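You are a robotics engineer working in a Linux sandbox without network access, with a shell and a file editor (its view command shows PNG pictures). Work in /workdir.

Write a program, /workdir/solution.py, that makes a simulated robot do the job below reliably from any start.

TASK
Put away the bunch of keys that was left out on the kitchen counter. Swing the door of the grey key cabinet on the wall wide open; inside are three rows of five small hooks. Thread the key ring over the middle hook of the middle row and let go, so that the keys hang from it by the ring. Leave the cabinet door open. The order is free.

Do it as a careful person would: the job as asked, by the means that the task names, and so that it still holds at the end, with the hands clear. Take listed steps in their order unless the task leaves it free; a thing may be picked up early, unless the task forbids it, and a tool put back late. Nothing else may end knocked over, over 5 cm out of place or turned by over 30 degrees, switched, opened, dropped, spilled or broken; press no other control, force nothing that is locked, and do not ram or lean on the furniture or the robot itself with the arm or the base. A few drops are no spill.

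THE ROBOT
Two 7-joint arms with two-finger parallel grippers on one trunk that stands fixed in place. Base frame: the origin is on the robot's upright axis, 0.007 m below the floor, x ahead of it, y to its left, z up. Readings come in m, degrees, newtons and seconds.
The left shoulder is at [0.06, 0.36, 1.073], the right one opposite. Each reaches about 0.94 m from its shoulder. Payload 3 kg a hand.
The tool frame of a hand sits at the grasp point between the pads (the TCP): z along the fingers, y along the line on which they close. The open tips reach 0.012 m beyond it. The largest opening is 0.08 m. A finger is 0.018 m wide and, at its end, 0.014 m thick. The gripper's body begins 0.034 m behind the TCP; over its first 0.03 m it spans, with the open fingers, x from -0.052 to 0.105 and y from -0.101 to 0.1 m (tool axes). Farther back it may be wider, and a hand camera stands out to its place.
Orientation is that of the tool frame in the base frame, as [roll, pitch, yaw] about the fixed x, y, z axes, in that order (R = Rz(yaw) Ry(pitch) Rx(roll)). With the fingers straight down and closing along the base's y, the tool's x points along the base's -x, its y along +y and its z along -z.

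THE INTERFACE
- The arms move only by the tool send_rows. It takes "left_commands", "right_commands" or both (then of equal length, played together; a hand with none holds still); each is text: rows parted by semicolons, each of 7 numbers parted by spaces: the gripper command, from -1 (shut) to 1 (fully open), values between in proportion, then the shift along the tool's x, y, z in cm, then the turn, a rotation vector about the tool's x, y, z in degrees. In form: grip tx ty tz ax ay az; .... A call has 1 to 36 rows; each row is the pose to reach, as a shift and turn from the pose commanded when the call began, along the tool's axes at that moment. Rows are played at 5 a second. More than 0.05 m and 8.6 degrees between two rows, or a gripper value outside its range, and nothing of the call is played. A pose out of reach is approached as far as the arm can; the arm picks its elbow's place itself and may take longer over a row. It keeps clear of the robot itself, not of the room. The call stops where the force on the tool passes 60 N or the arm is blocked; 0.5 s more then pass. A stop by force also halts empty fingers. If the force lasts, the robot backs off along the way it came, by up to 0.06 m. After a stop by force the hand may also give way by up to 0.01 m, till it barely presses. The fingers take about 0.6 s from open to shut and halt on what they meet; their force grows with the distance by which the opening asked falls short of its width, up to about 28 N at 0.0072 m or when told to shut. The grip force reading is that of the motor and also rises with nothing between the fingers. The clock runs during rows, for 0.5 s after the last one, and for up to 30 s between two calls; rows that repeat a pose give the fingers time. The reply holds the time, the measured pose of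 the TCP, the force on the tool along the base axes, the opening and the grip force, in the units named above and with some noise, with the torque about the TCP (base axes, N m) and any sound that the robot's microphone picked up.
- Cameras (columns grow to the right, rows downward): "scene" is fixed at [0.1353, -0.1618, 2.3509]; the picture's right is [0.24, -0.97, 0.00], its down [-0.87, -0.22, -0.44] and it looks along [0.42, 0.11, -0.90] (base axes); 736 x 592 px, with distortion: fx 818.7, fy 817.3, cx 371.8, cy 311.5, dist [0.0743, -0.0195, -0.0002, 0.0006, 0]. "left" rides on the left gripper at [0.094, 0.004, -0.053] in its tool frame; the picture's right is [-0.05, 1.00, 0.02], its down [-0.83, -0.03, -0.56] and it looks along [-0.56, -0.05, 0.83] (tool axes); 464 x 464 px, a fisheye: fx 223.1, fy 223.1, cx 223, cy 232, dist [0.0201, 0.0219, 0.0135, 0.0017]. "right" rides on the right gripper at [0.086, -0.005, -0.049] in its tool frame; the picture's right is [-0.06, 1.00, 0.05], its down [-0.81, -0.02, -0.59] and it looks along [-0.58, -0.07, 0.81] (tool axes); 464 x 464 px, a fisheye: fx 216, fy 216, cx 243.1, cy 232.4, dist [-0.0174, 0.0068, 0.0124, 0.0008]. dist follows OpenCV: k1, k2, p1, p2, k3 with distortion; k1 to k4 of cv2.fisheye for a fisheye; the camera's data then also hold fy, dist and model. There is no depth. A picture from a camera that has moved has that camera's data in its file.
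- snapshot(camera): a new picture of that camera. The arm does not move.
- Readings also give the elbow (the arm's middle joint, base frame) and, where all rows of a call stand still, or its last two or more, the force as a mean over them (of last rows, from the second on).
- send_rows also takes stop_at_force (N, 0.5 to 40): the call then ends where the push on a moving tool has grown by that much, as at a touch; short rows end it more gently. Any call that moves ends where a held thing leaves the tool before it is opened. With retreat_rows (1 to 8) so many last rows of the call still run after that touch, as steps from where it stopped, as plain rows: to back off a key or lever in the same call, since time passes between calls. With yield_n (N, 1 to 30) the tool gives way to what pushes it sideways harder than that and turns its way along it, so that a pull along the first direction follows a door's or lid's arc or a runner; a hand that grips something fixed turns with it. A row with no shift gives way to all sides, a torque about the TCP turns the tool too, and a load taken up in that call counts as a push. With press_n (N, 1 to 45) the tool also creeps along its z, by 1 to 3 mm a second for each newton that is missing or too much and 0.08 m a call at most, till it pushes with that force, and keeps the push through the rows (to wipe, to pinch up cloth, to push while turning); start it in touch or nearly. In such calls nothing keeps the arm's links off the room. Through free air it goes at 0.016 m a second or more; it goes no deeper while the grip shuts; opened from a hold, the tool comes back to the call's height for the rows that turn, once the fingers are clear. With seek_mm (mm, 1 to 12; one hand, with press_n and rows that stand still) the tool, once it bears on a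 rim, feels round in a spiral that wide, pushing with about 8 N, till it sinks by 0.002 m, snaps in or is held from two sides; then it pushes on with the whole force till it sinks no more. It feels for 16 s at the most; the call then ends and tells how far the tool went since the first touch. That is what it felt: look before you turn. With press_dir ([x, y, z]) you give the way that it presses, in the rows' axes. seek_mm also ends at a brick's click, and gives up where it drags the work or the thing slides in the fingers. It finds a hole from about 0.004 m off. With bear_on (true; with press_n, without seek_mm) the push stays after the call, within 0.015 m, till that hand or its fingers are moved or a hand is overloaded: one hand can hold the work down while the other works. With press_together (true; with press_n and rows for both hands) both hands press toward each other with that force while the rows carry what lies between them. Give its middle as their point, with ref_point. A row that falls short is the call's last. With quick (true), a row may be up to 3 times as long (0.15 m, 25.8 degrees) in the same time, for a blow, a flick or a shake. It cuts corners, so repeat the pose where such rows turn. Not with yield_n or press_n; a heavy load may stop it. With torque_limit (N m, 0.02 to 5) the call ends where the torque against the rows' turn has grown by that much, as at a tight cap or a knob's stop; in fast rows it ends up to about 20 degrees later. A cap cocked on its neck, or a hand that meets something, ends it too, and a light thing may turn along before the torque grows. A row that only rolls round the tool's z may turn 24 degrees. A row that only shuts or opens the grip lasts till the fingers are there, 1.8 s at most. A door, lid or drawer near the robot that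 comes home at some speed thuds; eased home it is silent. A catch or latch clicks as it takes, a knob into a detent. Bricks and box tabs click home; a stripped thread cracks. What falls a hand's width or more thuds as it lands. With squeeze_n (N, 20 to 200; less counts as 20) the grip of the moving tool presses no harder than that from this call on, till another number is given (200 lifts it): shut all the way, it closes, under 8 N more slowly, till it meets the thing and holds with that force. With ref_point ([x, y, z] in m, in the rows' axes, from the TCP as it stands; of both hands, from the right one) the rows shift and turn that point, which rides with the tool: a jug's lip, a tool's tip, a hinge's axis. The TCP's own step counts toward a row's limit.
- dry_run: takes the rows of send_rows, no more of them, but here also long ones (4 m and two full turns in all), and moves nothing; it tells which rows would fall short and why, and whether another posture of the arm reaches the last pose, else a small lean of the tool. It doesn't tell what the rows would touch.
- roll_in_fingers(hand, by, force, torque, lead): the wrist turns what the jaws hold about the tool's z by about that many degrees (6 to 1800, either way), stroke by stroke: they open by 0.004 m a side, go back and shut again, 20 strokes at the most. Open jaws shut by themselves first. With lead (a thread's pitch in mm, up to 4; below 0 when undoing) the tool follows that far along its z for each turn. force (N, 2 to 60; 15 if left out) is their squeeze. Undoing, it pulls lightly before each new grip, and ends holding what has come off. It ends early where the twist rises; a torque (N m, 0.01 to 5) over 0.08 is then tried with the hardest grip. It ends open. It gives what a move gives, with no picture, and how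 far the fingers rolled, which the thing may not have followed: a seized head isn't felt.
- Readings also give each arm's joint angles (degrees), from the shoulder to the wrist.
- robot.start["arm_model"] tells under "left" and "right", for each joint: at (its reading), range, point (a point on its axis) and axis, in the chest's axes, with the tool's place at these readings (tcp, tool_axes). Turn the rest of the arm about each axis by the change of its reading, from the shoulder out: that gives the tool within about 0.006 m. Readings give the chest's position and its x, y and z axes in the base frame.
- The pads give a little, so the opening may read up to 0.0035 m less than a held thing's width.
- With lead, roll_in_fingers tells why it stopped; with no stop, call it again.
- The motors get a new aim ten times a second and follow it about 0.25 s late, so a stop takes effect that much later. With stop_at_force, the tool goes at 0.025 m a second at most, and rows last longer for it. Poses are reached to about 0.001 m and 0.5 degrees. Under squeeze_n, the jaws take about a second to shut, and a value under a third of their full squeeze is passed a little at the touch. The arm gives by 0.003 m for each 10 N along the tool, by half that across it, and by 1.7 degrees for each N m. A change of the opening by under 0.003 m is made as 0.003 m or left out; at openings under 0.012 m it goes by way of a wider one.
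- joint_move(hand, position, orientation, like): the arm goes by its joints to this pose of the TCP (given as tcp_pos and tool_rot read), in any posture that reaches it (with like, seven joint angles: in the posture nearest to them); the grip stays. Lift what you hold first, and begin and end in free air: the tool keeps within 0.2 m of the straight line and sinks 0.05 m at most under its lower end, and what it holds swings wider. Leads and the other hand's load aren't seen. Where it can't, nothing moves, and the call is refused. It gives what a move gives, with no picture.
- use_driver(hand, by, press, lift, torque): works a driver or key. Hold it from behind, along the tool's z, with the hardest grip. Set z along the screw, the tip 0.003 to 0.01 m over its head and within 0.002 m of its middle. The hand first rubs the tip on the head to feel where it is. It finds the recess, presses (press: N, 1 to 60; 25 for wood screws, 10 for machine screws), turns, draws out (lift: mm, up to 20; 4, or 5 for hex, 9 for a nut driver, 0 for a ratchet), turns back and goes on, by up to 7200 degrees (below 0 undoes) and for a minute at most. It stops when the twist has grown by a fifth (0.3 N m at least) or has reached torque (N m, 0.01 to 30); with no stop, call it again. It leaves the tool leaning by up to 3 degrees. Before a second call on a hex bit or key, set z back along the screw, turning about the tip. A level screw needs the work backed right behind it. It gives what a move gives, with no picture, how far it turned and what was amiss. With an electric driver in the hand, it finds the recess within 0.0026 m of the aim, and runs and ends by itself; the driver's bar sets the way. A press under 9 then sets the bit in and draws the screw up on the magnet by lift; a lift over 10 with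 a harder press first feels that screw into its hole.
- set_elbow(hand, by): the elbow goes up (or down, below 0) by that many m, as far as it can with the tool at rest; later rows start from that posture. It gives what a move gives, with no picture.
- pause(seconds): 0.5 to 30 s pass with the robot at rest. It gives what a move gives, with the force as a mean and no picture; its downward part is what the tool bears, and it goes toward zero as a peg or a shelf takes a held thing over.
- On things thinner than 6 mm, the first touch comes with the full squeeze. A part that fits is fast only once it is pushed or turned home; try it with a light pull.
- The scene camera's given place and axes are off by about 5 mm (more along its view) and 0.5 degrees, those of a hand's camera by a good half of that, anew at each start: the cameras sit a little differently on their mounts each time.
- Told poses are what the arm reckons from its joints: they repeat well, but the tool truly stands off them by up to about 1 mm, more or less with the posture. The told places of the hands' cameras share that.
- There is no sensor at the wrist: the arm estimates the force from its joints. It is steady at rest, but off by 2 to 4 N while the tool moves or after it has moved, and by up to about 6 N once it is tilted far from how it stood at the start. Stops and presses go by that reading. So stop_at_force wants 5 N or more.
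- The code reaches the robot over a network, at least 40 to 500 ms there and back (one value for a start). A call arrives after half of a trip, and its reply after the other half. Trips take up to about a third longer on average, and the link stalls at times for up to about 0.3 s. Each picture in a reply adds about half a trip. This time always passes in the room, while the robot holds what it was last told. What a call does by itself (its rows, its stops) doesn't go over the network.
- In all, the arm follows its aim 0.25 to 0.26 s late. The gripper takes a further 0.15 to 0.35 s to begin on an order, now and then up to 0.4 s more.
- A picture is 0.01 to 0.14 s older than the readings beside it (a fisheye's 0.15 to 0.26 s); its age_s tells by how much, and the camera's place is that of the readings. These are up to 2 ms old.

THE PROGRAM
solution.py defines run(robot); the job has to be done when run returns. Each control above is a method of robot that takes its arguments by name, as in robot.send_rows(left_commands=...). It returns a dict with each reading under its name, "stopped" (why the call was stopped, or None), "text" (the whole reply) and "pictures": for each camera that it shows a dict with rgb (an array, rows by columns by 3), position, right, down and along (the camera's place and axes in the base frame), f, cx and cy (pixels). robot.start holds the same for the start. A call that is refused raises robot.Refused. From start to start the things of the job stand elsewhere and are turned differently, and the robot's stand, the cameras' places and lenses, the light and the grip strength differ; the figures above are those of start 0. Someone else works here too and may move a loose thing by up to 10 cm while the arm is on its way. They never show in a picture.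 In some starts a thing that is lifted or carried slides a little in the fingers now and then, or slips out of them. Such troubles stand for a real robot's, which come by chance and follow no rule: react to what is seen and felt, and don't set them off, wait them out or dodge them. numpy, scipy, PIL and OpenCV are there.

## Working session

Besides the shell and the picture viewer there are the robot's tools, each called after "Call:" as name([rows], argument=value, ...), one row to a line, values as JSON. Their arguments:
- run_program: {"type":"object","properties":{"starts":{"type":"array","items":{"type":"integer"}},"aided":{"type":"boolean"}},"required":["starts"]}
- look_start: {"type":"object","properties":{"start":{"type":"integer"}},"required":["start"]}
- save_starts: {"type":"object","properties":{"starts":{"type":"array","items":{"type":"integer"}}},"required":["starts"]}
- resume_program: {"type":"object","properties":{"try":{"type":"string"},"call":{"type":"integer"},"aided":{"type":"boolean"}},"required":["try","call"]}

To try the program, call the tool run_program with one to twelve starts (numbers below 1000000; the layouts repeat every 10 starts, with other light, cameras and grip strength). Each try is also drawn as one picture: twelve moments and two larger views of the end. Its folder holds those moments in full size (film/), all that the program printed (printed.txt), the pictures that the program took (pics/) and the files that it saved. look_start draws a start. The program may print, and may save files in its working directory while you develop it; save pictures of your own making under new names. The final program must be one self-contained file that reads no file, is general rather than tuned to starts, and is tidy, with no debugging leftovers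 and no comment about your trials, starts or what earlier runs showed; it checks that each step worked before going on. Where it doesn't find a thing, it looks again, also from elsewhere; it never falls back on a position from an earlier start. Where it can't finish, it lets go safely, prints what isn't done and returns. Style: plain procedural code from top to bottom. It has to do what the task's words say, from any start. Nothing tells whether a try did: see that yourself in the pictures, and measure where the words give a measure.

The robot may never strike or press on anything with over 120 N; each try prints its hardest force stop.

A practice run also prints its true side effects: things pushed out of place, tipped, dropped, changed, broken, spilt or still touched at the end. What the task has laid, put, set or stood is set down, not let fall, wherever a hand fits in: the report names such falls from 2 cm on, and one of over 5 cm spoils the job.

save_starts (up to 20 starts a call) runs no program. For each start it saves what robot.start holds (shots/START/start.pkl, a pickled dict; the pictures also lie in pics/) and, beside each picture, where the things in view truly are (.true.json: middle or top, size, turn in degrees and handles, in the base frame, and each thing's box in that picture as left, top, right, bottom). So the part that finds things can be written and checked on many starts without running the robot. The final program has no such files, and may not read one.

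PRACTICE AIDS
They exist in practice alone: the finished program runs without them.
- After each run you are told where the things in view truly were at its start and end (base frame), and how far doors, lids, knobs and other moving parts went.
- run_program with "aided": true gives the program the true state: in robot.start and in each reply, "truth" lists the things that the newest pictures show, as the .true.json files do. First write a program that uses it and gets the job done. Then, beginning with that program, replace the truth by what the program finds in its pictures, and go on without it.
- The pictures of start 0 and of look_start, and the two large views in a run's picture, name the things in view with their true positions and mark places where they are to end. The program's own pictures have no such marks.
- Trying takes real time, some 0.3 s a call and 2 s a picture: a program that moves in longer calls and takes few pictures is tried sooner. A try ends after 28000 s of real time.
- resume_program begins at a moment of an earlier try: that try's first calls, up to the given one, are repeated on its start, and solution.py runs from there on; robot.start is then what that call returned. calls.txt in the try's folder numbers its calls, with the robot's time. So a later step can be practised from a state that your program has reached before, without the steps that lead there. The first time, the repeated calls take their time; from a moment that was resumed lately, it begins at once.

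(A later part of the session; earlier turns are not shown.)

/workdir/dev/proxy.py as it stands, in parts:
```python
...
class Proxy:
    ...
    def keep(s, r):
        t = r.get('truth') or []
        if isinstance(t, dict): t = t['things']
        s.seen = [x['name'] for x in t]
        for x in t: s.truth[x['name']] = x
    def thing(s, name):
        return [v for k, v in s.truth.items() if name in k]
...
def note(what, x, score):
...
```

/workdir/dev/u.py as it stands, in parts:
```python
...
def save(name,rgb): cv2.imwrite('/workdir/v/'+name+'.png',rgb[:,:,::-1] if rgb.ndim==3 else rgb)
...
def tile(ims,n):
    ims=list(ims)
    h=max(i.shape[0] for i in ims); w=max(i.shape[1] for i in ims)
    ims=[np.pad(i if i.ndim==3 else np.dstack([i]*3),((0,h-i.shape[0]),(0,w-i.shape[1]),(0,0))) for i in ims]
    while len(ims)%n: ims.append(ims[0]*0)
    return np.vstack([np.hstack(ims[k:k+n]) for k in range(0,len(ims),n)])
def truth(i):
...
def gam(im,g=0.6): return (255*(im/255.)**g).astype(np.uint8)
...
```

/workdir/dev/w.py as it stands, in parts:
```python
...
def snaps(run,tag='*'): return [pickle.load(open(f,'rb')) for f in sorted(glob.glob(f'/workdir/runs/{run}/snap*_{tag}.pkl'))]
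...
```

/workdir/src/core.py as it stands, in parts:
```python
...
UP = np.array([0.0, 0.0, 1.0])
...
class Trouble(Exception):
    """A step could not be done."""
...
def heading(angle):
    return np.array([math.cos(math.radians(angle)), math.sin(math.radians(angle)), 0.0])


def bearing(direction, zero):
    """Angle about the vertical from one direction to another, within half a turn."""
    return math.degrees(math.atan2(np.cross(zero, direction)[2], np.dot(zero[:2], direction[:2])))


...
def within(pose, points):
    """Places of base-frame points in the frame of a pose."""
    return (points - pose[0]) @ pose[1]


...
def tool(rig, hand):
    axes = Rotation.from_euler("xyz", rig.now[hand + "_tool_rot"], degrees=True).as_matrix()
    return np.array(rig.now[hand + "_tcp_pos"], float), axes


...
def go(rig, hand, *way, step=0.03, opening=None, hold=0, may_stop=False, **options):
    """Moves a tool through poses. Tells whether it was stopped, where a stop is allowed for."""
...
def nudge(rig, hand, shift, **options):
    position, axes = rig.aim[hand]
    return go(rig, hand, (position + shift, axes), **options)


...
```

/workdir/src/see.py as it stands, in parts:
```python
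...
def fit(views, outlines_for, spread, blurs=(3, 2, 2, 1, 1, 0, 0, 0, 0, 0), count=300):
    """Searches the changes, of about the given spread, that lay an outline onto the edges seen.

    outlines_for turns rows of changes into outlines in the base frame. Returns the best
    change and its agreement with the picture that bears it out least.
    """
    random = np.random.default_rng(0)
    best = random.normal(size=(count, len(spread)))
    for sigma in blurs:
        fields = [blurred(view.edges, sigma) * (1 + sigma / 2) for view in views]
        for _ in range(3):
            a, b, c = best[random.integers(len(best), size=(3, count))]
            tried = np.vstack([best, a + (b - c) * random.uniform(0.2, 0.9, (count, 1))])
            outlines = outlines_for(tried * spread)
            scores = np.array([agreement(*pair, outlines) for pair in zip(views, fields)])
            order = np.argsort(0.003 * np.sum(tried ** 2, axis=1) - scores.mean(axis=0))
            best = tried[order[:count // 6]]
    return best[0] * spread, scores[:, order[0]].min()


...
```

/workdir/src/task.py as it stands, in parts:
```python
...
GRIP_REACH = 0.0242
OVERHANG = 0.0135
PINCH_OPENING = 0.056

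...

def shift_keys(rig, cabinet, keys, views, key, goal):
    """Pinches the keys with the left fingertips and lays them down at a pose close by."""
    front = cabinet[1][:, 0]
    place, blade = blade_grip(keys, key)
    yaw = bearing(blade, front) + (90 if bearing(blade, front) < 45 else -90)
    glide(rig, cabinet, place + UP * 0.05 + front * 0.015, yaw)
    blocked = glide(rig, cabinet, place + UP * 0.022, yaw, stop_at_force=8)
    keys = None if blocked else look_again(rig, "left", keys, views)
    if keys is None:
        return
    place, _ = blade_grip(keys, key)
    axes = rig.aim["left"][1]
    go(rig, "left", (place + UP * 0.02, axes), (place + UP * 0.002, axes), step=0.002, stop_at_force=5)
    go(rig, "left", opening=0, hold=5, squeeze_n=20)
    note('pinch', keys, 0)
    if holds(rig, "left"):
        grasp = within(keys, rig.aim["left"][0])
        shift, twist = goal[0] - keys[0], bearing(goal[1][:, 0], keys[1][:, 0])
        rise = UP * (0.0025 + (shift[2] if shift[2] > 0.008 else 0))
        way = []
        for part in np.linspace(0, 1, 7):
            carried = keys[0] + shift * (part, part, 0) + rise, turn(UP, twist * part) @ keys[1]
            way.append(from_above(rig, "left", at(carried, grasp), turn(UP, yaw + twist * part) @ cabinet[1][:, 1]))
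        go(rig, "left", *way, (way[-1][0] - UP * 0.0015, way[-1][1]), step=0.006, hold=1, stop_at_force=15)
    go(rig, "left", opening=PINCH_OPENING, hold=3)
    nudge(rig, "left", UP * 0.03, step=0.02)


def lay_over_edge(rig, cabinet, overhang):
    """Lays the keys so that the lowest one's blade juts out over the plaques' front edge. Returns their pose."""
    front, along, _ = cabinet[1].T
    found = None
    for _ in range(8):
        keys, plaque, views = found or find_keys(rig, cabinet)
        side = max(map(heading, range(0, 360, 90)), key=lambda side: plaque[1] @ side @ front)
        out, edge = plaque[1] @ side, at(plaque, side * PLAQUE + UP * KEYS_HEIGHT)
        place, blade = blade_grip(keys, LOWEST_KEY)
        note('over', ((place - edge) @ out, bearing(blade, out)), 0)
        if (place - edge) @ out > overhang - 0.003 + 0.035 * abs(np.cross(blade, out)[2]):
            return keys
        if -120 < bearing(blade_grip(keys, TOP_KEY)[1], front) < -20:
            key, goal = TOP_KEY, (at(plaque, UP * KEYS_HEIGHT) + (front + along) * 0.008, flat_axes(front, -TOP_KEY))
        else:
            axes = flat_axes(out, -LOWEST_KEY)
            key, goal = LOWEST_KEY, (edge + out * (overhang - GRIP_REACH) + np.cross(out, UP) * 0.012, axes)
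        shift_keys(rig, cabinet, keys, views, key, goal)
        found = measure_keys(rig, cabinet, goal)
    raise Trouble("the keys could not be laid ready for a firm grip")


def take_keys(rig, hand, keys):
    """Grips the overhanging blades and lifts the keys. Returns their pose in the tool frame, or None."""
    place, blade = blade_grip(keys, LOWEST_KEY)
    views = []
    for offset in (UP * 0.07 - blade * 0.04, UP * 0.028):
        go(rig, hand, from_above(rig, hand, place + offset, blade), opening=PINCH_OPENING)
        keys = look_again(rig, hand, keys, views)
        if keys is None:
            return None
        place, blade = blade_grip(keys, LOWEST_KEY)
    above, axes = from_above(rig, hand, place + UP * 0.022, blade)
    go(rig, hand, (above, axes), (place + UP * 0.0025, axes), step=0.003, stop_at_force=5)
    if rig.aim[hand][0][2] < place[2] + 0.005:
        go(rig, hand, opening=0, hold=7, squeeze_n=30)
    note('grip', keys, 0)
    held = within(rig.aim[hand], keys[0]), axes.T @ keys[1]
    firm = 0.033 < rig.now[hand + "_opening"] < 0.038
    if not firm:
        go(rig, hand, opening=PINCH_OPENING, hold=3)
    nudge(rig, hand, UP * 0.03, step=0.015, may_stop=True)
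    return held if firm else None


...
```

```bash
cd /workdir && dev/nt 024; grep shift_keys runs/024_start4/log.txt | grep -v snap | sed 's/send_rows fetch_keys.lay_over_edge.//' | cut -c1-210 | head -24
```

```text
== 024_start2
lens 1.05 [0.1,1.3,-1.2]|lens 0.98 [-0.1,0.8,2.2]|door 1.03 [-1.2,-0.0,0.2][-1.5,0.8,0.2]|door 1.00 [-1.1,0.2,0.4][-0.7,-0.3,0.4]|door 0.51 [-0.7,-0.6,0.2][-0.8,-0.3,0.2]|keys 0.45 [-4.4,0.6,8.2] -5|keys 0.58 [0.4,-0.7,-0.4] 1|plaque 0.85 [-0.2,-0.4,15.3] 0|over 0.00 -0.0403 76.54|keys 0.57 [0.4,-0.7,-0.2] 1|pinch 0.00 o 0.0355 dz 9.5|keys 0.63 [0.4,-0.4,-0.2] 1|plaque 0.76 [1.1,0.8,15.9] 1|over 0.00 0.0146 -0.41|keys 0.63 [-0.1,-0.3,0.1] 0|keys 0.54 [-0.4,-0.5,0.8] 1|grip 0.00 o 0.0355 dz 2.0|angle 0.53 101.0000 0.17|cabinet 0.67 [0.2,-0.4,0.7]|held 0.00 [-25.7,2.8,2.9][-180.    1.  -29.] o 0.0355 err [-0.7,-0.6,0.7]|hang 0.70 |hang 0.66 |
== 024_start4
lens 1.10 [0.3,0.1,2.3]|lens 0.90 [5.7,-0.2,-0.7]|door 0.66 [-3.3,0.4,-1.4][-6.5,5.5,-1.4]|keys 0.38 [-2.6,1.1,5.6] -1|keys 0.54 [1.0,0.8,-1.7] 2|plaque 0.68 [1.2,-0.5,14.4] 1|over 0.00 -0.0554 -136.04|keys 0.47 [0.6,0.7,-1.2] 1|pinch 0.00 o 0.0353 dz 9.4|keys 0.55 [0.1,0.7,-1.0] 1|plaque 0.71 [-1.6,-2.9,15.8] 3|over 0.00 -0.0311 -81.83|keys 0.44 [0.3,0.8,-1.2] 1|pinch 0.00 o 0.0358 dz 9.4|keys 0.56 [0.2,0.1,-1.4] 1|plaque 0.72 [2.0,-0.8,16.0] -1|over 0.00 0.0146 8.74|keys 0.42 [-0.2,0.4,-0.8] 1|pinch 0.00 o 0.0359 dz 8.9|keys 0.57 [-0.4,0.1,-1.3] 0|plaque 0.77 [-3.4,3.2,16.0] -3|over 0.00 0.0115 6.98|keys 0.42 [-0.9,0.3,-0.5] 0|pinch 0.00 o 0.0361 dz 8.8|keys 0.58 [-0.5,0.0,-1.2] 1|plaque 0.74 [-8.9,8.6,16.0] -4|over 0.00 0.0121 7.47|keys 0.38 [-0.8,0.2,-0.7] 1|pinch 0.00 o 0.0366 dz 8.9|keys 0.56 [-0.6,-0.3,-1.2] 1|plaque 0.69 [-14.4,13.2,15.5] -7|over 0.00 0.0094 12.15|keys 0.41 [-0.9,-0.2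,-0.8] 0|pinch 0.00 o 0.0359 dz 9.2|keys 0.56 [-0.1,-0.3,-0.9] 1|plaque 0.67 [-17.0,15.7,15.7] -9|over 0.00 0.0113 7.37|keys 0.41 [-0.2,-0.2,-0.6] 1|pinch 0.00 o 0.0361 dz 8.7|keys 0.57 [-0.1,-0.5,-1.3] 1|plaque 0.66 [-19.5,19.6,15.4] -11|over 0.00 0.0119 9.22|keys 0.39 [-0.4,-0.4,-0.8] 1|pinch 0.00 o 0.0362 dz 9.0|keys 0.54 [-0.5,-0.2,-1.2] 1|plaque 0.58 [-24.1,24.6,15.2] -14|
16 shift_keys/glide left t 35.1 p [0.6916, 0.1155, 0.9929] F [1.7, -0.3, 0.7] o 0.056 0.1 q [20, 26, 1, 93, 0, 60, 0] 
17 shift_keys/glide left t 37.3 p [0.7036, 0.1253, 0.965] F [-1.0, -0.9, -0.7] o 0.056 0.0 q [19, 30, 1, 93, 0, 58, -1] 
20 shift_keys left t 43.0 p [0.7035, 0.1254, 0.9522] F [0.4, -0.5, 1.2] o 0.056 0.0 q [19, 30, 1, 93, 0, 56, -1] stopped in row 9 (left hand): the force on the tool changed by as much as was asked; the commande
21 shift_keys left t 45.9 p [0.7035, 0.1255, 0.9522] F [0.4, -0.3, 0.6] o 0.0353 19.5 q [19, 30, 1, 93, 0, 56, -1] 
22 shift_keys left t 49.8 p [0.6895, 0.1031, 0.9535] F [2.3, 1.2, -0.6] o 0.0352 19.7 q [29, 30, -8, 95, 5, 56, 58] 
23 shift_keys left t 51.8 p [0.6895, 0.1031, 0.9535] F [2.1, 1.3, -0.5] o 0.0562 0.1 q [29, 30, -8, 95, 5, 56, 58] 
24 shift_keys left t 53.1 p [0.6896, 0.1019, 0.9825] F [1.2, 0.8, -0.8] o 0.0562 0.1 q [29, 28, -8, 93, 4, 59, 58] 
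31 shift_keys/glide left t 67.3 p [0.6779, 0.1153, 0.993] F [1.1, -1.5, -0.2] o 0.0562 0.1 q [20, 24, 2, 97, -1, 59, -5] 
32 shift_keys/glide left t 69.5 p [0.6901, 0.125, 0.9647] F [-0.5, -1.1, 0.1] o 0.0562 0.1 q [19, 27, 2, 96, -1, 56, -7] 
35 shift_keys left t 75.6 p [0.689, 0.1245, 0.9521] F [0.4, 0.1, 1.4] o 0.0562 0.0 q [19, 28, 2, 97, -1, 55, -7] stopped in row 11 (left hand): the force on the tool changed by as much as was asked; the command
36 shift_keys left t 78.5 p [0.6889, 0.1245, 0.9522] F [0.1, 0.0, 0.6] o 0.0358 19.1 q [19, 28, 2, 97, -1, 55, -7] 
37 shift_keys left t 82.3 p [0.681, 0.0746, 0.9528] F [0.9, 1.6, -0.4] o 0.0358 19.2 q [33, 30, -9, 94, 6, 56, 75] 
38 shift_keys left t 84.3 p [0.681, 0.0746, 0.9529] F [0.9, 1.7, -0.3] o 0.0558 0.1 q [32, 30, -9, 94, 6, 56, 75] 
39 shift_keys left t 85.6 p [0.6809, 0.0747, 0.9829] F [1.8, 0.9, -1.7] o 0.0558 0.1 q [33, 28, -10, 92, 5, 60, 75] 
46 shift_keys/glide left t 102.8 p [0.6721, 0.0668, 0.9921] F [1.0, 0.9, -1.1] o 0.0558 0.1 q [33, 27, -9, 93, 4, 60, 82] 
47 shift_keys/glide left t 105.0 p [0.6846, 0.0768, 0.965] F [0.6, 0.5, 0.2] o 0.0558 0.1 q [32, 30, -9, 92, 5, 58, 81] 
50 shift_keys left t 111.0 p [0.684, 0.0776, 0.9518] F [0.5, 0.7, 0.5] o 0.0558 0.1 q [32, 31, -9, 94, 5, 56, 80] stopped in row 10 (left hand): the force on the tool changed by as much as was asked; the comman
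51 shift_keys left t 113.7 p [0.6834, 0.0771, 0.9521] F [0.9, 0.9, -0.1] o 0.0359 19.8 q [32, 31, -9, 93, 5, 56, 81] 
52 shift_keys left t 116.5 p [0.6822, 0.08, 0.9526] F [0.2, 2.1, -0.3] o 0.0359 20.1 q [30, 30, -7, 93, 5, 57, 72] 
53 shift_keys left t 118.4 p [0.6822, 0.0801, 0.9525] F [0.1, 2.1, -0.2] o 0.0559 0.0 q [30, 30, -7, 93, 5, 57, 72] 
54 shift_keys left t 119.8 p [0.6822, 0.0799, 0.983] F [-0.7, 0.7, -1.3] o 0.0559 0.1 q [30, 28, -7, 92, 4, 60, 72] 
61 shift_keys/glide left t 137.1 p [0.6727, 0.0711, 0.9929] F [2.0, 2.5, -0.6] o 0.0559 0.1 q [31, 27, -7, 93, 3, 60, 79] 
62 shift_keys/glide left t 139.3 p [0.6845, 0.0803, 0.9654] F [-0.5, -0.3, 0.0] o 0.0559 0.0 q [30, 30, -7, 93, 4, 58, 77] 
65 shift_keys left t 145.4 p [0.684, 0.0804, 0.9519] F [-0.6, -0.2, 0.2] o 0.0558 0.0 q [30, 30, -7, 94, 4, 55, 77] stopped in row 11 (left hand): the force on the tool changed by as much as was asked; the comm
```

```bash
cd /workdir && python - <<'E'
s=open('/workdir/dev/proxy.py').read()
s=s.replace("for x in t: s.truth[x['name']] = x","for x in t: s.truth[x['name'] + ('%.3f' % x['centre'][2] if 'plaque' in x['name'] else '')] = x")
s=s.replace("_P = []\n",'''def peek(rig, tag, hand='left'):
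    P = _P[0]; P.snapshot(camera=hand); T = tool(rig, hand)
    k = P.thing('bunch')[0]; q = max(P.thing('plaque'), key=lambda t: t['centre'][2])
    print('# peek', tag, 'o', rig.now[hand + '_opening'], 'z', T[0][2], 'Fz', rig.now[hand + '_wrist_force'][2], 'keys', (within(T, np.array(k['centre'])) * 1000).round(1), round(bearing(heading(k['yaw']), T[1][:, 0])), k.get('tilt'), 'plaque', q['centre'][:2], q['yaw'], 'roll %.2f' % math.degrees(T[1][2, 1]), file=P.log, flush=True)
_P = []
''')
open('/workdir/dev/proxy.py','w').write(s)
E
python - <<'E'
s=open('/workdir/src/task.py').read()
a=s.index('def shift_keys'); b=s.index('def lay_over_edge')
f=s[a:b]
f=f.replace('''    go(rig, "left", opening=0, hold=5''','''    peek(rig,'down')
    go(rig, "left", opening=0, hold=5''').replace("    note('pinch', keys, 0)\n","    peek(rig,'shut')\n").replace('''    go(rig, "left", opening=PINCH_OPENING, hold=3)
''','''    peek(rig,'moved')
    go(rig, "left", opening=PINCH_OPENING, hold=3)
    peek(rig,'open')
''')
g=s[b:s.index('def take_keys')].replace('range(8)','range(3)')
open('/workdir/dev/x1.py','w').write('\n\n'+f+g+"def take_keys(*a): raise Trouble('end')\n")
E
dev/mk dev/x1.py
```

```text
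920 solution.py
```

Call:
run_program(starts=[4], aided=true)

```text
start 4: the program ran to its end; ended at 137 s after 72 calls; force stops 0; side effects: none; picture: runs/025_start4/film.png
truly, at the start (base frame, m): key cabinet door middle [0.696, -0.281, 1.306], turned to 0.0 degrees (shut 0.0, open 105.0); bunch of keys middle [0.724, 0.113, 0.944], turned 124.0 degrees; middle third key hook top [0.727, -0.318, 1.315], turned -141.0 degrees
truly, at the end (base frame, m): key cabinet door middle [0.696, -0.281, 1.306], turned to 0.0 degrees (shut 0.0, open 105.0); bunch of keys middle [0.692, 0.091, 0.944], turned -95.0 degrees; blank pine plaque middle [0.718, 0.105, 0.936], turned -35.0 degrees; blank pine plaque middle [0.72, 0.114, 0.928], turned -38.0 degrees; blank pine plaque middle [0.72, 0.114, 0.92], turned 141.0 degrees; microwave door middle [0.843, 0.17, 1.067], turned to 0.0 degrees (shut 0.0, open 100.0); microwave stop button middle [0.969, -0.014, 0.966], slid to -0.0 (shut 0.0, open 0.002); microwave time dial middle [0.975, -0.037, 1.073], turned to -0.0 degrees (shut 0.0, open 330.0); microwave start button middle [0.996, -0.049, 0.966], slid to -0.0 (shut 0.0, open 0.002); microwave turntable middle [0.989, 0.276, 0.965], turned to 0.0 degrees (shut 0.0, open 90.0); teaspoon middle [0.527, 0.434, 0.923], turned 132.0 degrees
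truly, parts that move: key cabinet door turns from 0 (shut) to 105 (open) degrees: 0 at the start, 0 to 0 on the way, 0 at the end; microwave door turns from 0 (shut) to 100 (open) degrees: 0 at the start, 0 to 0 on the way, 0 at the end; microwave time dial turns from 0 (shut) to 330 (open) degrees: -0 at the start, -0 to -0 on the way, -0 at the end; microwave stop button slides from 0 (shut) to 2 (open) mm: -0 at the start, -0 to -0 on the way, -0 at the end; coffee machine switch turns from -7 (shut) to 7 (open) degrees: -7 at the start, -7 to -7 on the way, -7 at the end; microwave start button slides from 0 (shut) to 2 (open) mm: -0 at the start, -0 to -0 on the way, -0 at the end; microwave turntable turns from 0 (shut) to 90 (open) degrees: 0 at the start, 0 to 0 on the way, 0 at the end; right counter cupboard door turns from 0 (shut) to 94 (open) degrees: 0 at the start, 0 to 0 on the way, 0 at the end
Stopping: the keys could not be laid ready for a firm grip.
Not done: the cabinet door is not seen wide open.
Not done: the keys do not hang on the middle hook.
cpu 21
```

```bash
cd /workdir && grep -E 'peek|over ' runs/025_start4/log.txt | grep '^#'; cat > /tmp/a.py <<'E'
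exec(open('/workdir/dev/w.py').read())
save('t',tile([cv2.resize(gam(d['pic']['rgb'])[280:410,130:340],None,fx=2.3,fy=2.3,interpolation=cv2.INTER_CUBIC) for d in snaps('025_start4','peek')],4))
E
python /tmp/a.py
```

```text
# over 0.00 -0.0554 -135.91
# peek down o 0.056 z 0.9523 Fz 0.4 keys [-24.3  -4.5   9.3] -34 0 plaque [0.72, 0.114] -38.0 roll -0.10
# peek shut o 0.0354 z 0.9524 Fz -0.4 keys [-25.4  -4.2   9.4] -38 0 plaque [0.718, 0.108] -37.0 roll 0.00
# peek moved o 0.0354 z 0.9532 Fz -0.4 keys [-24.7  -4.8   9.2] -38 0 plaque [0.718, 0.108] -37.0 roll -0.20
# peek open o 0.0564 z 0.9532 Fz -0.4 keys [-24.7  -4.8   9.2] -38 0 plaque [0.718, 0.108] -37.0 roll -0.20
# over 0.00 -0.0330 -81.78
# peek down o 0.0564 z 0.9525 Fz 0.8 keys [-24.2   2.1   9.6] 29 0 plaque [0.718, 0.108] -37.0 roll 0.00
# peek shut o 0.0355 z 0.9527 Fz -0.1 keys [-24.9   1.4   8.7] 30 0 plaque [0.718, 0.105] -35.0 roll -0.30
# peek moved o 0.0355 z 0.9531 Fz -0.7 keys [-25.    1.5   9. ] 29 1 plaque [0.718, 0.105] -35.0 roll 0.20
# peek open o 0.0565 z 0.9531 Fz -0.6 keys [-24.9   1.5   9. ] 29 0 plaque [0.718, 0.105] -35.0 roll 0.20
# over 0.00 0.0108 -1.76
# peek down o 0.0565 z 0.9453 Fz 0.6 keys [-24.3   1.8   1.2] 29 0 plaque [0.718, 0.105] -35.0 roll -0.20
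# peek shut o 0.0355 z 0.9455 Fz -0.2 keys [-24.4   1.9   1.4] 30 0 plaque [0.718, 0.105] -35.0 roll -0.20
# peek moved o 0.0355 z 0.9462 Fz -0.8 keys [-24.8   2.    1.2] 30 1 plaque [0.718, 0.105] -35.0 roll 0.20
# peek open o 0.0565 z 0.9463 Fz -0.6 keys [-24.8   2.    2.3] 30 0 plaque [0.718, 0.105] -35.0 roll 0.20
```

View /workdir/v/t.png

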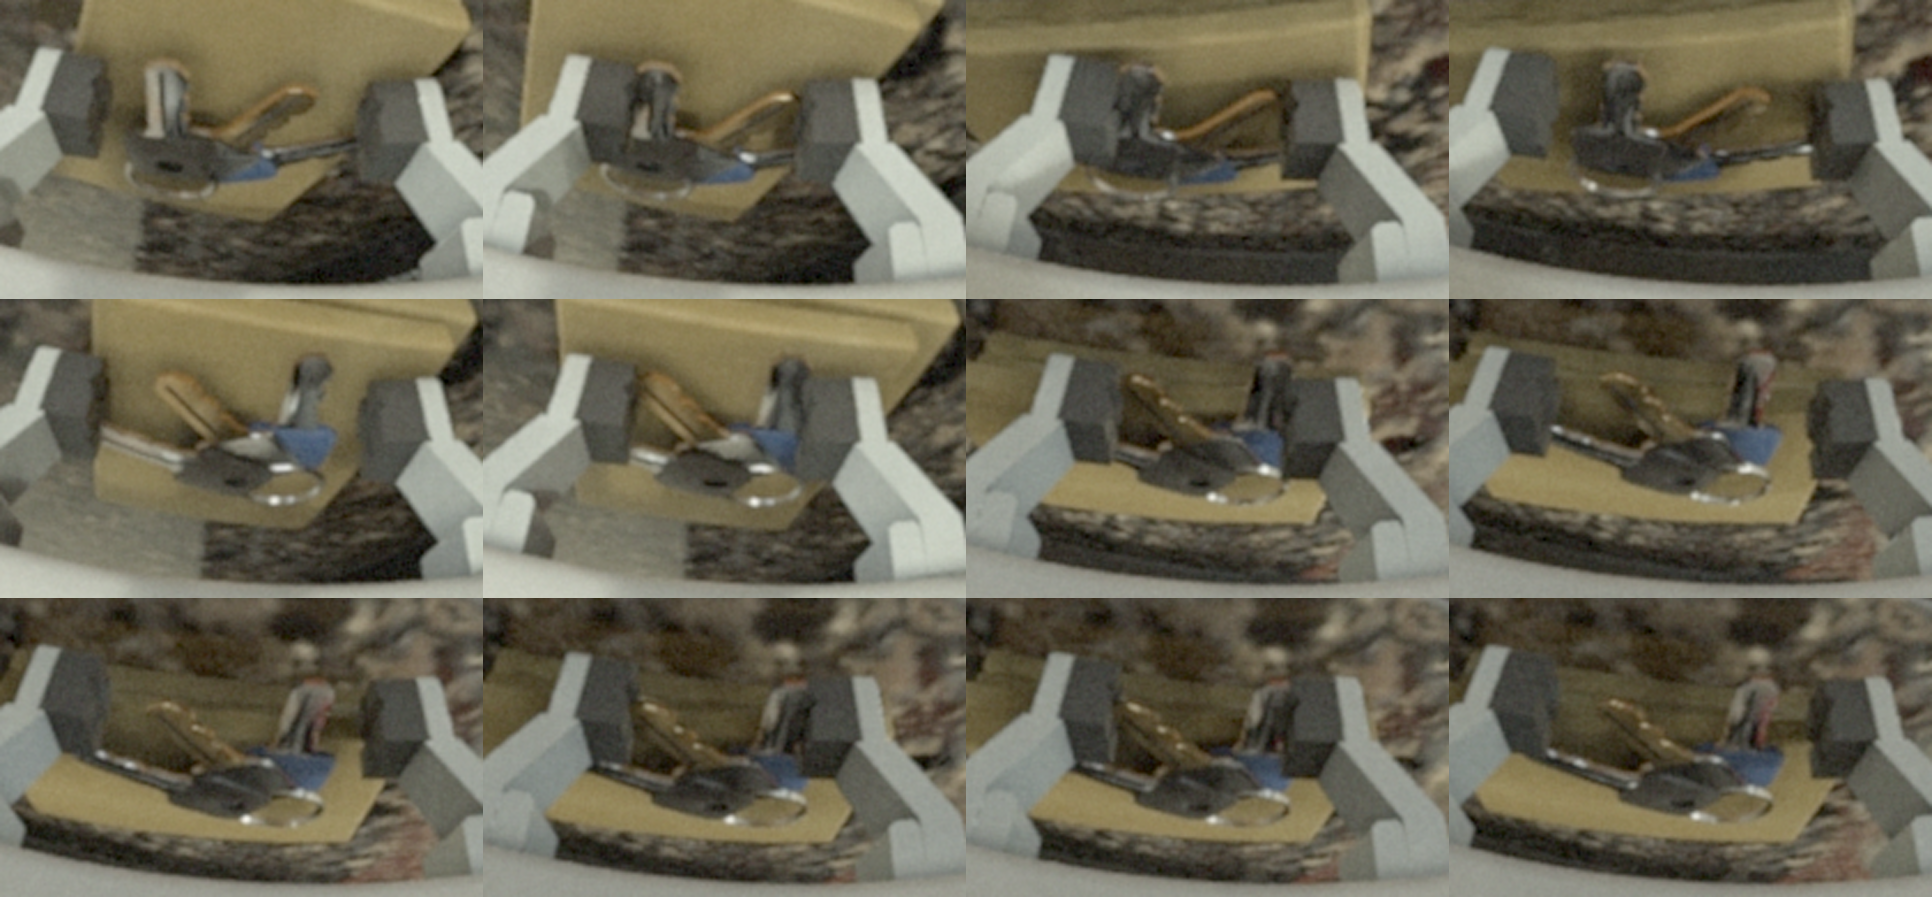

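```bash
cd /workdir && python - <<'E'
s=open('/workdir/src/task.py').read()
s=s.replace('''    go(rig, "left", opening=0, hold=5, squeeze_n=20)
''','''    nudge(rig, "left", UP * 0.0007)  # tips that rest on the plaque would drag it along
    go(rig, "left", opening=0, hold=5, squeeze_n=20)
''').replace("PINCH_OPENING = 0.056","PINCH_OPENING = 0.047").replace("OVERHANG = 0.0135","OVERHANG = 0.014").replace("overhang - 0.003 + 0.035","overhang - 0.004 + 0.037")
open('/workdir/src/task.py','w').write(s)
E
cat > dev/mkx1.py <<'E'
s=open('/workdir/src/task.py').read()
a=s.index('def shift_keys'); b=s.index('def lay_over_edge')
f=s[a:b]
f=f.replace('''    go(rig, "left", opening=0, hold=5''','''    peek(rig,'down')
    go(rig, "left", opening=0, hold=5''').replace("    note('pinch', keys, 0)\n","    peek(rig,'shut')\n").replace('''    go(rig, "left", opening=PINCH_OPENING, hold=3)
''','''    peek(rig,'moved')
    go(rig, "left", opening=PINCH_OPENING, hold=3)
''')
open('/workdir/dev/x1.py','w').write('\n\n'+f)
E
python dev/mkx1.py; dev/mk dev/x1.py
```

```text
898 solution.py
```

Call:
run_program(starts=[4,6,9], aided=true)

```text
start 4: the program ran to its end; ended at 235 s after 113 calls; force stops 0; side effects: none; picture: runs/026_start4/film.png
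truly, at the start (base frame, m): key cabinet door middle [0.696, -0.281, 1.306], turned to 0.0 degrees (shut 0.0, open 105.0); bunch of keys middle [0.724, 0.113, 0.944], turned 124.0 degrees; middle third key hook top [0.727, -0.318, 1.315], turned -141.0 degrees
truly, at the end (base frame, m): key cabinet door middle [0.734, -0.051, 1.306], turned to 101.8 degrees (shut 0.0, open 105.0); bunch of keys middle [0.728, -0.319, 1.283], turned 85.0 degrees; middle third key hook top [0.727, -0.318, 1.315], turned -141.0 degrees
truly, parts that move: key cabinet door turns from 0 (shut) to 105 (open) degrees: 0 at the start, 0 to 101.8 on the way, 101.8 at the end; microwave door turns from 0 (shut) to 100 (open) degrees: 0 at the start, 0 to 0 on the way, 0 at the end; microwave time dial turns from 0 (shut) to 330 (open) degrees: -0 at the start, -0 to -0 on the way, -0 at the end; microwave stop button slides from 0 (shut) to 2 (open) mm: -0 at the start, -0 to -0 on the way, -0 at the end; coffee machine switch turns from -7 (shut) to 7 (open) degrees: -7 at the start, -7 to -7 on the way, -7 at the end; microwave start button slides from 0 (shut) to 2 (open) mm: -0 at the start, -0 to -0 on the way, -0 at the end; microwave turntable turns from 0 (shut) to 90 (open) degrees: 0 at the start, 0 to 0 on the way, 0 at the end; right counter cupboard door turns from 0 (shut) to 94 (open) degrees: 0 at the start, 0 to 0 on the way, 0 at the end
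cpu 21

start 6: the program ran to its end; ended at 248 s after 125 calls; force stops 0; side effects: none; picture: runs/026_start6/film.png
truly, at the start (base frame, m): key cabinet door middle [0.662, -0.12, 1.291], turned to 16.6 degrees (shut 0.0, open 105.0); bunch of keys middle [0.696, 0.243, 0.928], turned 130.0 degrees; middle third key hook top [0.72, -0.19, 1.299], turned -138.0 degrees
truly, at the end (base frame, m): key cabinet door middle [0.71, 0.075, 1.291], turned to 100.8 degrees (shut 0.0, open 105.0); bunch of keys middle [0.721, -0.192, 1.268], turned 115.0 degrees; middle third key hook top [0.72, -0.19, 1.299], turned -138.0 degrees
truly, parts that move: key cabinet door turns from 0 (shut) to 105 (open) degrees: 16.6 at the start, 16.6 to 100.8 on the way, 100.8 at the end; microwave door turns from 0 (shut) to 100 (open) degrees: 0 at the start, 0 to 0 on the way, 0 at the end; microwave time dial turns from 0 (shut) to 330 (open) degrees: -0 at the start, -0 to -0 on the way, -0 at the end; microwave stop button slides from 0 (shut) to 2 (open) mm: -0 at the start, -0 to -0 on the way, -0 at the end; microwave start button slides from 0 (shut) to 2 (open) mm: -0 at the start, -0 to -0 on the way, -0 at the end; coffee machine switch turns from -7 (shut) to 7 (open) degrees: -7 at the start, -7 to -7 on the way, -7 at the end; microwave turntable turns from 0 (shut) to 90 (open) degrees: 0 at the start, 0 to 0 on the way, 0 at the end; right counter cupboard door turns from 0 (shut) to 94 (open) degrees: 0 at the start, 0 to 0 on the way, 0 at the end
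cpu 26

start 9: the program ran to its end; ended at 210 s after 113 calls; force stops 0; side effects: none; picture: runs/026_start9/film.png
truly, at the start (base frame, m): key cabinet door middle [0.706, -0.168, 1.307], turned to 20.4 degrees (shut 0.0, open 105.0); bunch of keys middle [0.818, 0.085, 0.945], turned 118.0 degrees; middle third key hook top [0.768, -0.248, 1.316], turned -139.0 degrees
truly, at the end (base frame, m): key cabinet door middle [0.764, 0.019, 1.307], turned to 101.9 degrees (shut 0.0, open 105.0); bunch of keys middle [0.769, -0.249, 1.284], turned 95.0 degrees; middle third key hook top [0.768, -0.248, 1.316], turned -139.0 degrees
truly, parts that move: key cabinet door turns from 0 (shut) to 105 (open) degrees: 20.4 at the start, 20.4 to 101.9 on the way, 101.9 at the end; microwave door turns from 0 (shut) to 100 (open) degrees: 0 at the start, 0 to 0 on the way, 0 at the end; microwave time dial turns from 0 (shut) to 330 (open) degrees: -0 at the start, -0 to -0 on the way, -0 at the end; coffee machine switch turns from -7 (shut) to 7 (open) degrees: -7 at the start, -7 to -7 on the way, -7 at the end; microwave turntable turns from 0 (shut) to 90 (open) degrees: 0 at the start, 0 to 0 on the way, 0 at the end; microwave start button slides from 0 (shut) to 2 (open) mm: -0 at the start, -0 to -0 on the way, -0 at the end; microwave stop button slides from 0 (shut) to 2 (open) mm: -0 at the start, -0 to -0 on the way, -0 at the end; right counter cupboard door turns from 0 (shut) to 94 (open) degrees: 0 at the start, 0 to 0 on the way, 0 at the end
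cpu 21
```

```bash
cd /workdir && for s in 4 6 9; do grep -E 'peek|over ' runs/026_start$s/log.txt | grep '^#'; done;  dev/nt 026 'door|grip|angle|cabinet|held|hang'
```

```text
# over 0.00 -0.0553 -136.02
# peek down o 0.047 z 0.9524 Fz -0.1 keys [-23.8  -4.2   9.3] -34 0 plaque [0.72, 0.115] -38.0 roll -0.20
# peek shut o 0.035 z 0.9524 Fz -0.5 keys [-24.8  -4.1   9.3] -35 1 plaque [0.72, 0.113] -37.0 roll -0.20
# peek moved o 0.035 z 0.9535 Fz -0.4 keys [-24.7  -3.2   8.6] -36 1 plaque [0.72, 0.113] -37.0 roll -0.10
# over 0.00 -0.0265 -78.66
# peek down o 0.047 z 0.9521 Fz 1.0 keys [-24.2   2.7   9.1] 29 0 plaque [0.72, 0.112] -37.0 roll -0.00
# peek shut o 0.0355 z 0.9523 Fz 0.4 keys [-23.7   1.3   8.3] 30 0 plaque [0.72, 0.112] -37.0 roll -0.00
# peek moved o 0.0355 z 0.9536 Fz -1.4 keys [-23.8   2.4   8.6] 30 0 plaque [0.72, 0.112] -37.0 roll -0.10
# over 0.00 0.0137 0.03
# over 0.00 -0.0475 -124.18
# peek down o 0.0472 z 0.9372 Fz 2.1 keys [-23.9  -3.    9.2] -34 0 plaque [0.7, 0.242] -45.0 roll -0.10
# peek shut o 0.0351 z 0.9373 Fz 1.8 keys [-24.9  -2.9   9.3] -33 0 plaque [0.7, 0.242] -45.0 roll 0.00
# peek moved o 0.0351 z 0.9386 Fz 1.1 keys [-24.2  -2.7   8.7] -33 0 plaque [0.7, 0.242] -45.0 roll 0.00
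# over 0.00 -0.0173 -65.35
# peek down o 0.0472 z 0.937 Fz 2.4 keys [-24.4   3.5   9.2] 30 0 plaque [0.7, 0.242] -45.0 roll 0.20
# peek shut o 0.0356 z 0.9372 Fz 2.1 keys [-24.7   2.6   9.4] 30 0 plaque [0.7, 0.242] -45.0 roll 0.20
# peek moved o 0.0356 z 0.9393 Fz 1.8 keys [-25.3   2.1  10.2] 30 3 plaque [0.7, 0.242] -45.0 roll 0.20
# over 0.00 0.0143 1.48
# over 0.00 0.0188 2.27
# over 0.00 -0.0422 -115.55
# peek down o 0.0472 z 0.953 Fz 0.0 keys [-24.4  -2.6   8.8] -33 0 plaque [0.823, 0.085] -66.0 roll -0.10
# peek shut o 0.0347 z 0.953 Fz -1.0 keys [-24.6  -2.6   8.8] -33 0 plaque [0.823, 0.085] -66.0 roll -0.10
# peek moved o 0.0347 z 0.954 Fz -0.8 keys [-24.2  -2.5   8. ] -33 0 plaque [0.823, 0.085] -66.0 roll -0.10
# over 0.00 -0.0079 -46.29
# peek down o 0.0468 z 0.9528 Fz -1.4 keys [-24.8   2.7   8.8] 29 0 plaque [0.823, 0.085] -66.0 roll 0.20
# peek shut o 0.0355 z 0.953 Fz -1.7 keys [-24.9   2.8   8. ] 29 0 plaque [0.823, 0.084] -65.0 roll 0.20
# peek moved o 0.0355 z 0.9542 Fz -1.7 keys [-24.8   2.2   8.1] 30 0 plaque [0.823, 0.084] -65.0 roll -0.00
# over 0.00 0.0156 -0.42
== 026_start4
door 0.66 [-3.3,0.4,-1.4][-6.5,5.5,-1.4]|grip 0.00 o 0.0352 dz 1.8|door 0.88 [0.5,-1.3,0.7][-0.1,-0.3,0.7]|door 0.52 [1.9,-2.1,0.3][0.3,0.3,0.3]|angle 0.53 101.0000 0.26|cabinet 0.72 [1.3,-0.6,-0.1]|held 0.00 [-25.7,2.0,2.8][-179.    0.  -29.] o 0.0351 err [-1.4,-0.6,1.8]|hang 0.81 |hang 0.68 |
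== 026_start6
door 0.85 [-3.2,-3.2,-1.2][-4.6,-0.2,-1.2]|door 1.01 [-0.6,-1.5,-0.6][-1.9,1.2,-0.6]|door 0.60 [0.0,-2.5,-0.6][-1.5,0.8,-0.6]|grip 0.00 o 0.0355 dz 2.3|grip 0.00 o 0.0355 dz 2.7|angle 0.54 101.0000 0.16|cabinet 0.51 [1.7,-1.3,0.2]|held 0.00 [-22.7,1.6,3.3][-177.    2.  -29.] o 0.0353 err [-2.4,-0.1,1.0]|hang 0.72 |hang 0.59 |
== 026_start9
door 0.88 [-4.6,-1.4,-4.7][-4.4,-0.4,-4.7]|grip 0.00 o 0.0355 dz 3.4|door 0.93 [-2.1,-0.7,-2.2][-2.0,0.4,-2.2]|door 0.56 [-0.9,-1.9,-1.7][-1.3,1.2,-1.7]|angle 0.46 101.0000 0.13|cabinet 0.67 [0.9,-0.2,0.3]|held 0.00 [-25.3,4.2,7.7][175.  11. -29.] o 0.0355 err [-1.0,2.3,-0.3]|hang 0.76 |hang 0.59 |
```

```bash
cd /workdir && grep -v ' snap ' runs/026_start6/log.txt | grep -A22 -m1 'take_keys' | sed 's/send_rows fetch_keys.//; s/q \[[^]]*\]//' | cut -c1-260; grep -v ' snap ' runs/026_start6/log.txt | tail -24 | sed 's/send_rows//;' | cut -c1-190
```

```text
67 take_keys left t 137.1 p [0.6853, 0.2388, 0.9967] F [0.9, 0.6, 1.5] o 0.0466 0.0  
# keys 0.57 [-0.8,-1.2,0.0] 0
70 take_keys left t 140.6 p [0.6571, 0.2112, 0.9555] F [-0.5, 1.5, 0.7] o 0.0466 0.0  
# keys 0.43 [-1.0,-1.4,0.7] -0
73 take_keys left t 145.8 p [0.6576, 0.2099, 0.9312] F [0.3, 0.6, 1.3] o 0.0466 0.1  
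74 take_keys left t 148.7 p [0.6575, 0.2101, 0.931] F [0.3, 0.6, 1.3] o 0.0355 31.8  
# grip 0.00 o 0.0355 dz 2.3
75 take_keys left t 150.9 p [0.6568, 0.2102, 0.9604] F [0.9, 0.3, 0.5] o 0.022 0.0  stopped in row 3 (left hand): the held thing left the tool; the commanded pose is now the measured one
76 left t 153.9 p [0.6457, 0.2187, 1.0208] F [1.2, -0.5, 1.6] o 0.0 0.0  
77 left t 156.4 p [0.5433, 0.1534, 1.2103] F [1.9, 2.4, 0.4] o 0.0 0.0  
78 joint_move fetch_keys left t 158.5 p [0.6174, 0.2203, 1.1408] F [-0.9, 0.2, 0.3] o 0.0 0.0  
79 lay_over_edge/find_keys/glide left t 159.8 p [0.6172, 0.2196, 1.1404] F [-0.2, 1.0, 0.2] o 0.0 0.1  
# keys 0.51 [-4.2,1.2,7.4] 1
82 lay_over_edge/find_keys/measure_keys/glide left t 165.1 p [0.6501, 0.2153, 1.0053] F [-1.1, 0.1, 1.7] o 0.0466 0.1  
85 lay_over_edge/find_keys/measure_keys/glide left t 170.0 p [0.6498, 0.2163, 1.0047] F [0.7, 0.2, 0.7] o 0.0466 0.1  
# keys 0.62 [-0.3,-1.2,-0.1] 1
# plaque 0.65 [-0.8,-0.3,-0.2] -1
# over 0.00 0.0188 2.27
88 take_keys left t 177.2 p [0.682, 0.2362, 0.9976] F [-0.8, 0.0, 0.9] o 0.0466 0.0  
# keys 0.59 [0.0,-1.1,0.0] 0
91 take_keys left t 180.7 p [0.6548, 0.2074, 0.956] F [0.3, 1.2, 1.1] o 0.0466 0.2  
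# keys 0.41 [0.1,-1.0,0.1] 0
94 take_keys left t 186.2 p [0.6541, 0.2069, 0.9306] F [0.6, 0.5, 2.5] o 0.0466 0.1  
94  fetch_keys/take_keys left t 186.2 p [0.6541, 0.2069, 0.9306] F [0.6, 0.5, 2.5] o 0.0466 0.1 q [24, 21, -10, 113, 5, 47, 58] 
95  fetch_keys/take_keys left t 189.3 p [0.6541, 0.2069, 0.9308] F [0.6, 0.4, 2.4] o 0.0355 26.5 q [24, 21, -10, 112, 5, 47, 58] 
# grip 0.00 o 0.0355 dz 2.7
96  fetch_keys/take_keys left t 190.8 p [0.6537, 0.2074, 0.9608] F [-0.2, 0.1, -0.9] o 0.0355 25.8 q [24, 18, -10, 112, 4, 50, 58] 
97  fetch_keys left t 193.9 p [0.6444, 0.2182, 1.0201] F [1.7, 1.4, -1.3] o 0.0355 26.5 q [16, 4, -3, 131, 8, 20, -14] 
98  fetch_keys left t 196.5 p [0.5416, 0.1522, 1.2106] F [0.5, 0.3, -1.9] o 0.0355 25.7 q [27, -24, -6, 136, 26, 34, -44] 
99  push_wide_open left t 200.6 p [0.4617, -0.1765, 1.2298] F [0.8, 1.9, 1.1] o 0.0355 26.4 q [8, -2, 45, 114, -8, 22, 12] 
100  push_wide_open left t 207.7 p [0.6074, 0.0477, 1.2298] F [-0.3, -1.4, 0.9] o 0.0355 26.2 q [11, -8, 18, 119, 34, 28, -43] 
101  push_wide_open left t 209.8 p [0.4773, 0.0007, 1.3188] F [0.6, -0.2, 0.3] o 0.0355 26.2 q [0, -30, 36, 124, 15, 36, 3] 
# angle 0.54 101.0000 0.16
104  hang_keys/locate_hooks left t 214.1 p [0.5311, -0.0588, 1.321] F [1.2, -0.4, -0.9] o 0.0353 31.2 q [19, -12, 23, 119, 35, 15, -33] 
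107  hang_keys/locate_hooks left t 218.3 p [0.6557, -0.122, 1.3509] F [0.8, 1.1, 0.6] o 0.0353 30.7 q [19, 14, 23, 86, 9, 22, -16] 
110  hang_keys/locate_hooks left t 221.7 p [0.625, -0.1629, 1.2906] F [3.5, 1.6, 0.4] o 0.0353 31.5 q [24, 15, 21, 94, 4, 12, -10] 
# cabinet 0.51 [1.7,-1.3,0.2]
113  hang_keys left t 226.9 p [0.6677, -0.1579, 1.2735] F [1.4, 1.1, 1.0] o 0.0353 31.3 q [21, 21, 23, 88, 5, 13, -15] 
# held 0.00 [-22.7,1.6,3.3][-177.    2.  -29.] o 0.0353 err [-2.4,-0.1,1.0]
116  hang_keys left t 232.8 p [0.6896, -0.1807, 1.2612] F [-0.4, 1.1, 0.8] o 0.0353 31.6 q [25, 28, 20, 80, 2, 14, -12] 
117  hang_keys left t 234.7 p [0.6889, -0.1795, 1.2608] F [-0.9, 0.5, 1.5] o 0.0351 30.4 q [25, 28, 20, 80, 2, 14, -12] stopped in row 5 (left hand): the force on the tool changed by as much
118  hang_keys left t 237.2 p [0.6893, -0.1798, 1.2608] F [-0.6, 0.3, 0.7] o 0.07 0.0 q [25, 28, 20, 80, 2, 14, -12] 
119  hang_keys left t 239.7 p [0.6632, -0.1501, 1.2602] F [2.0, -1.2, 1.8] o 0.07 0.0 q [20, 20, 24, 92, 6, 10, -16] 
120  hang_keys left t 241.1 p [0.6291, -0.1198, 1.3103] F [2.3, -0.4, 1.4] o 0.07 0.1 q [15, 10, 28, 98, 13, 15, -19] 
# hang 0.72 
123  hang_keys left t 245.5 p [0.4988, -0.0458, 1.3216] F [0.7, -2.4, -0.1] o 0.07 0.0 q [16, -19, 26, 124, 41, 16, -36] 
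# hang 0.59 
```

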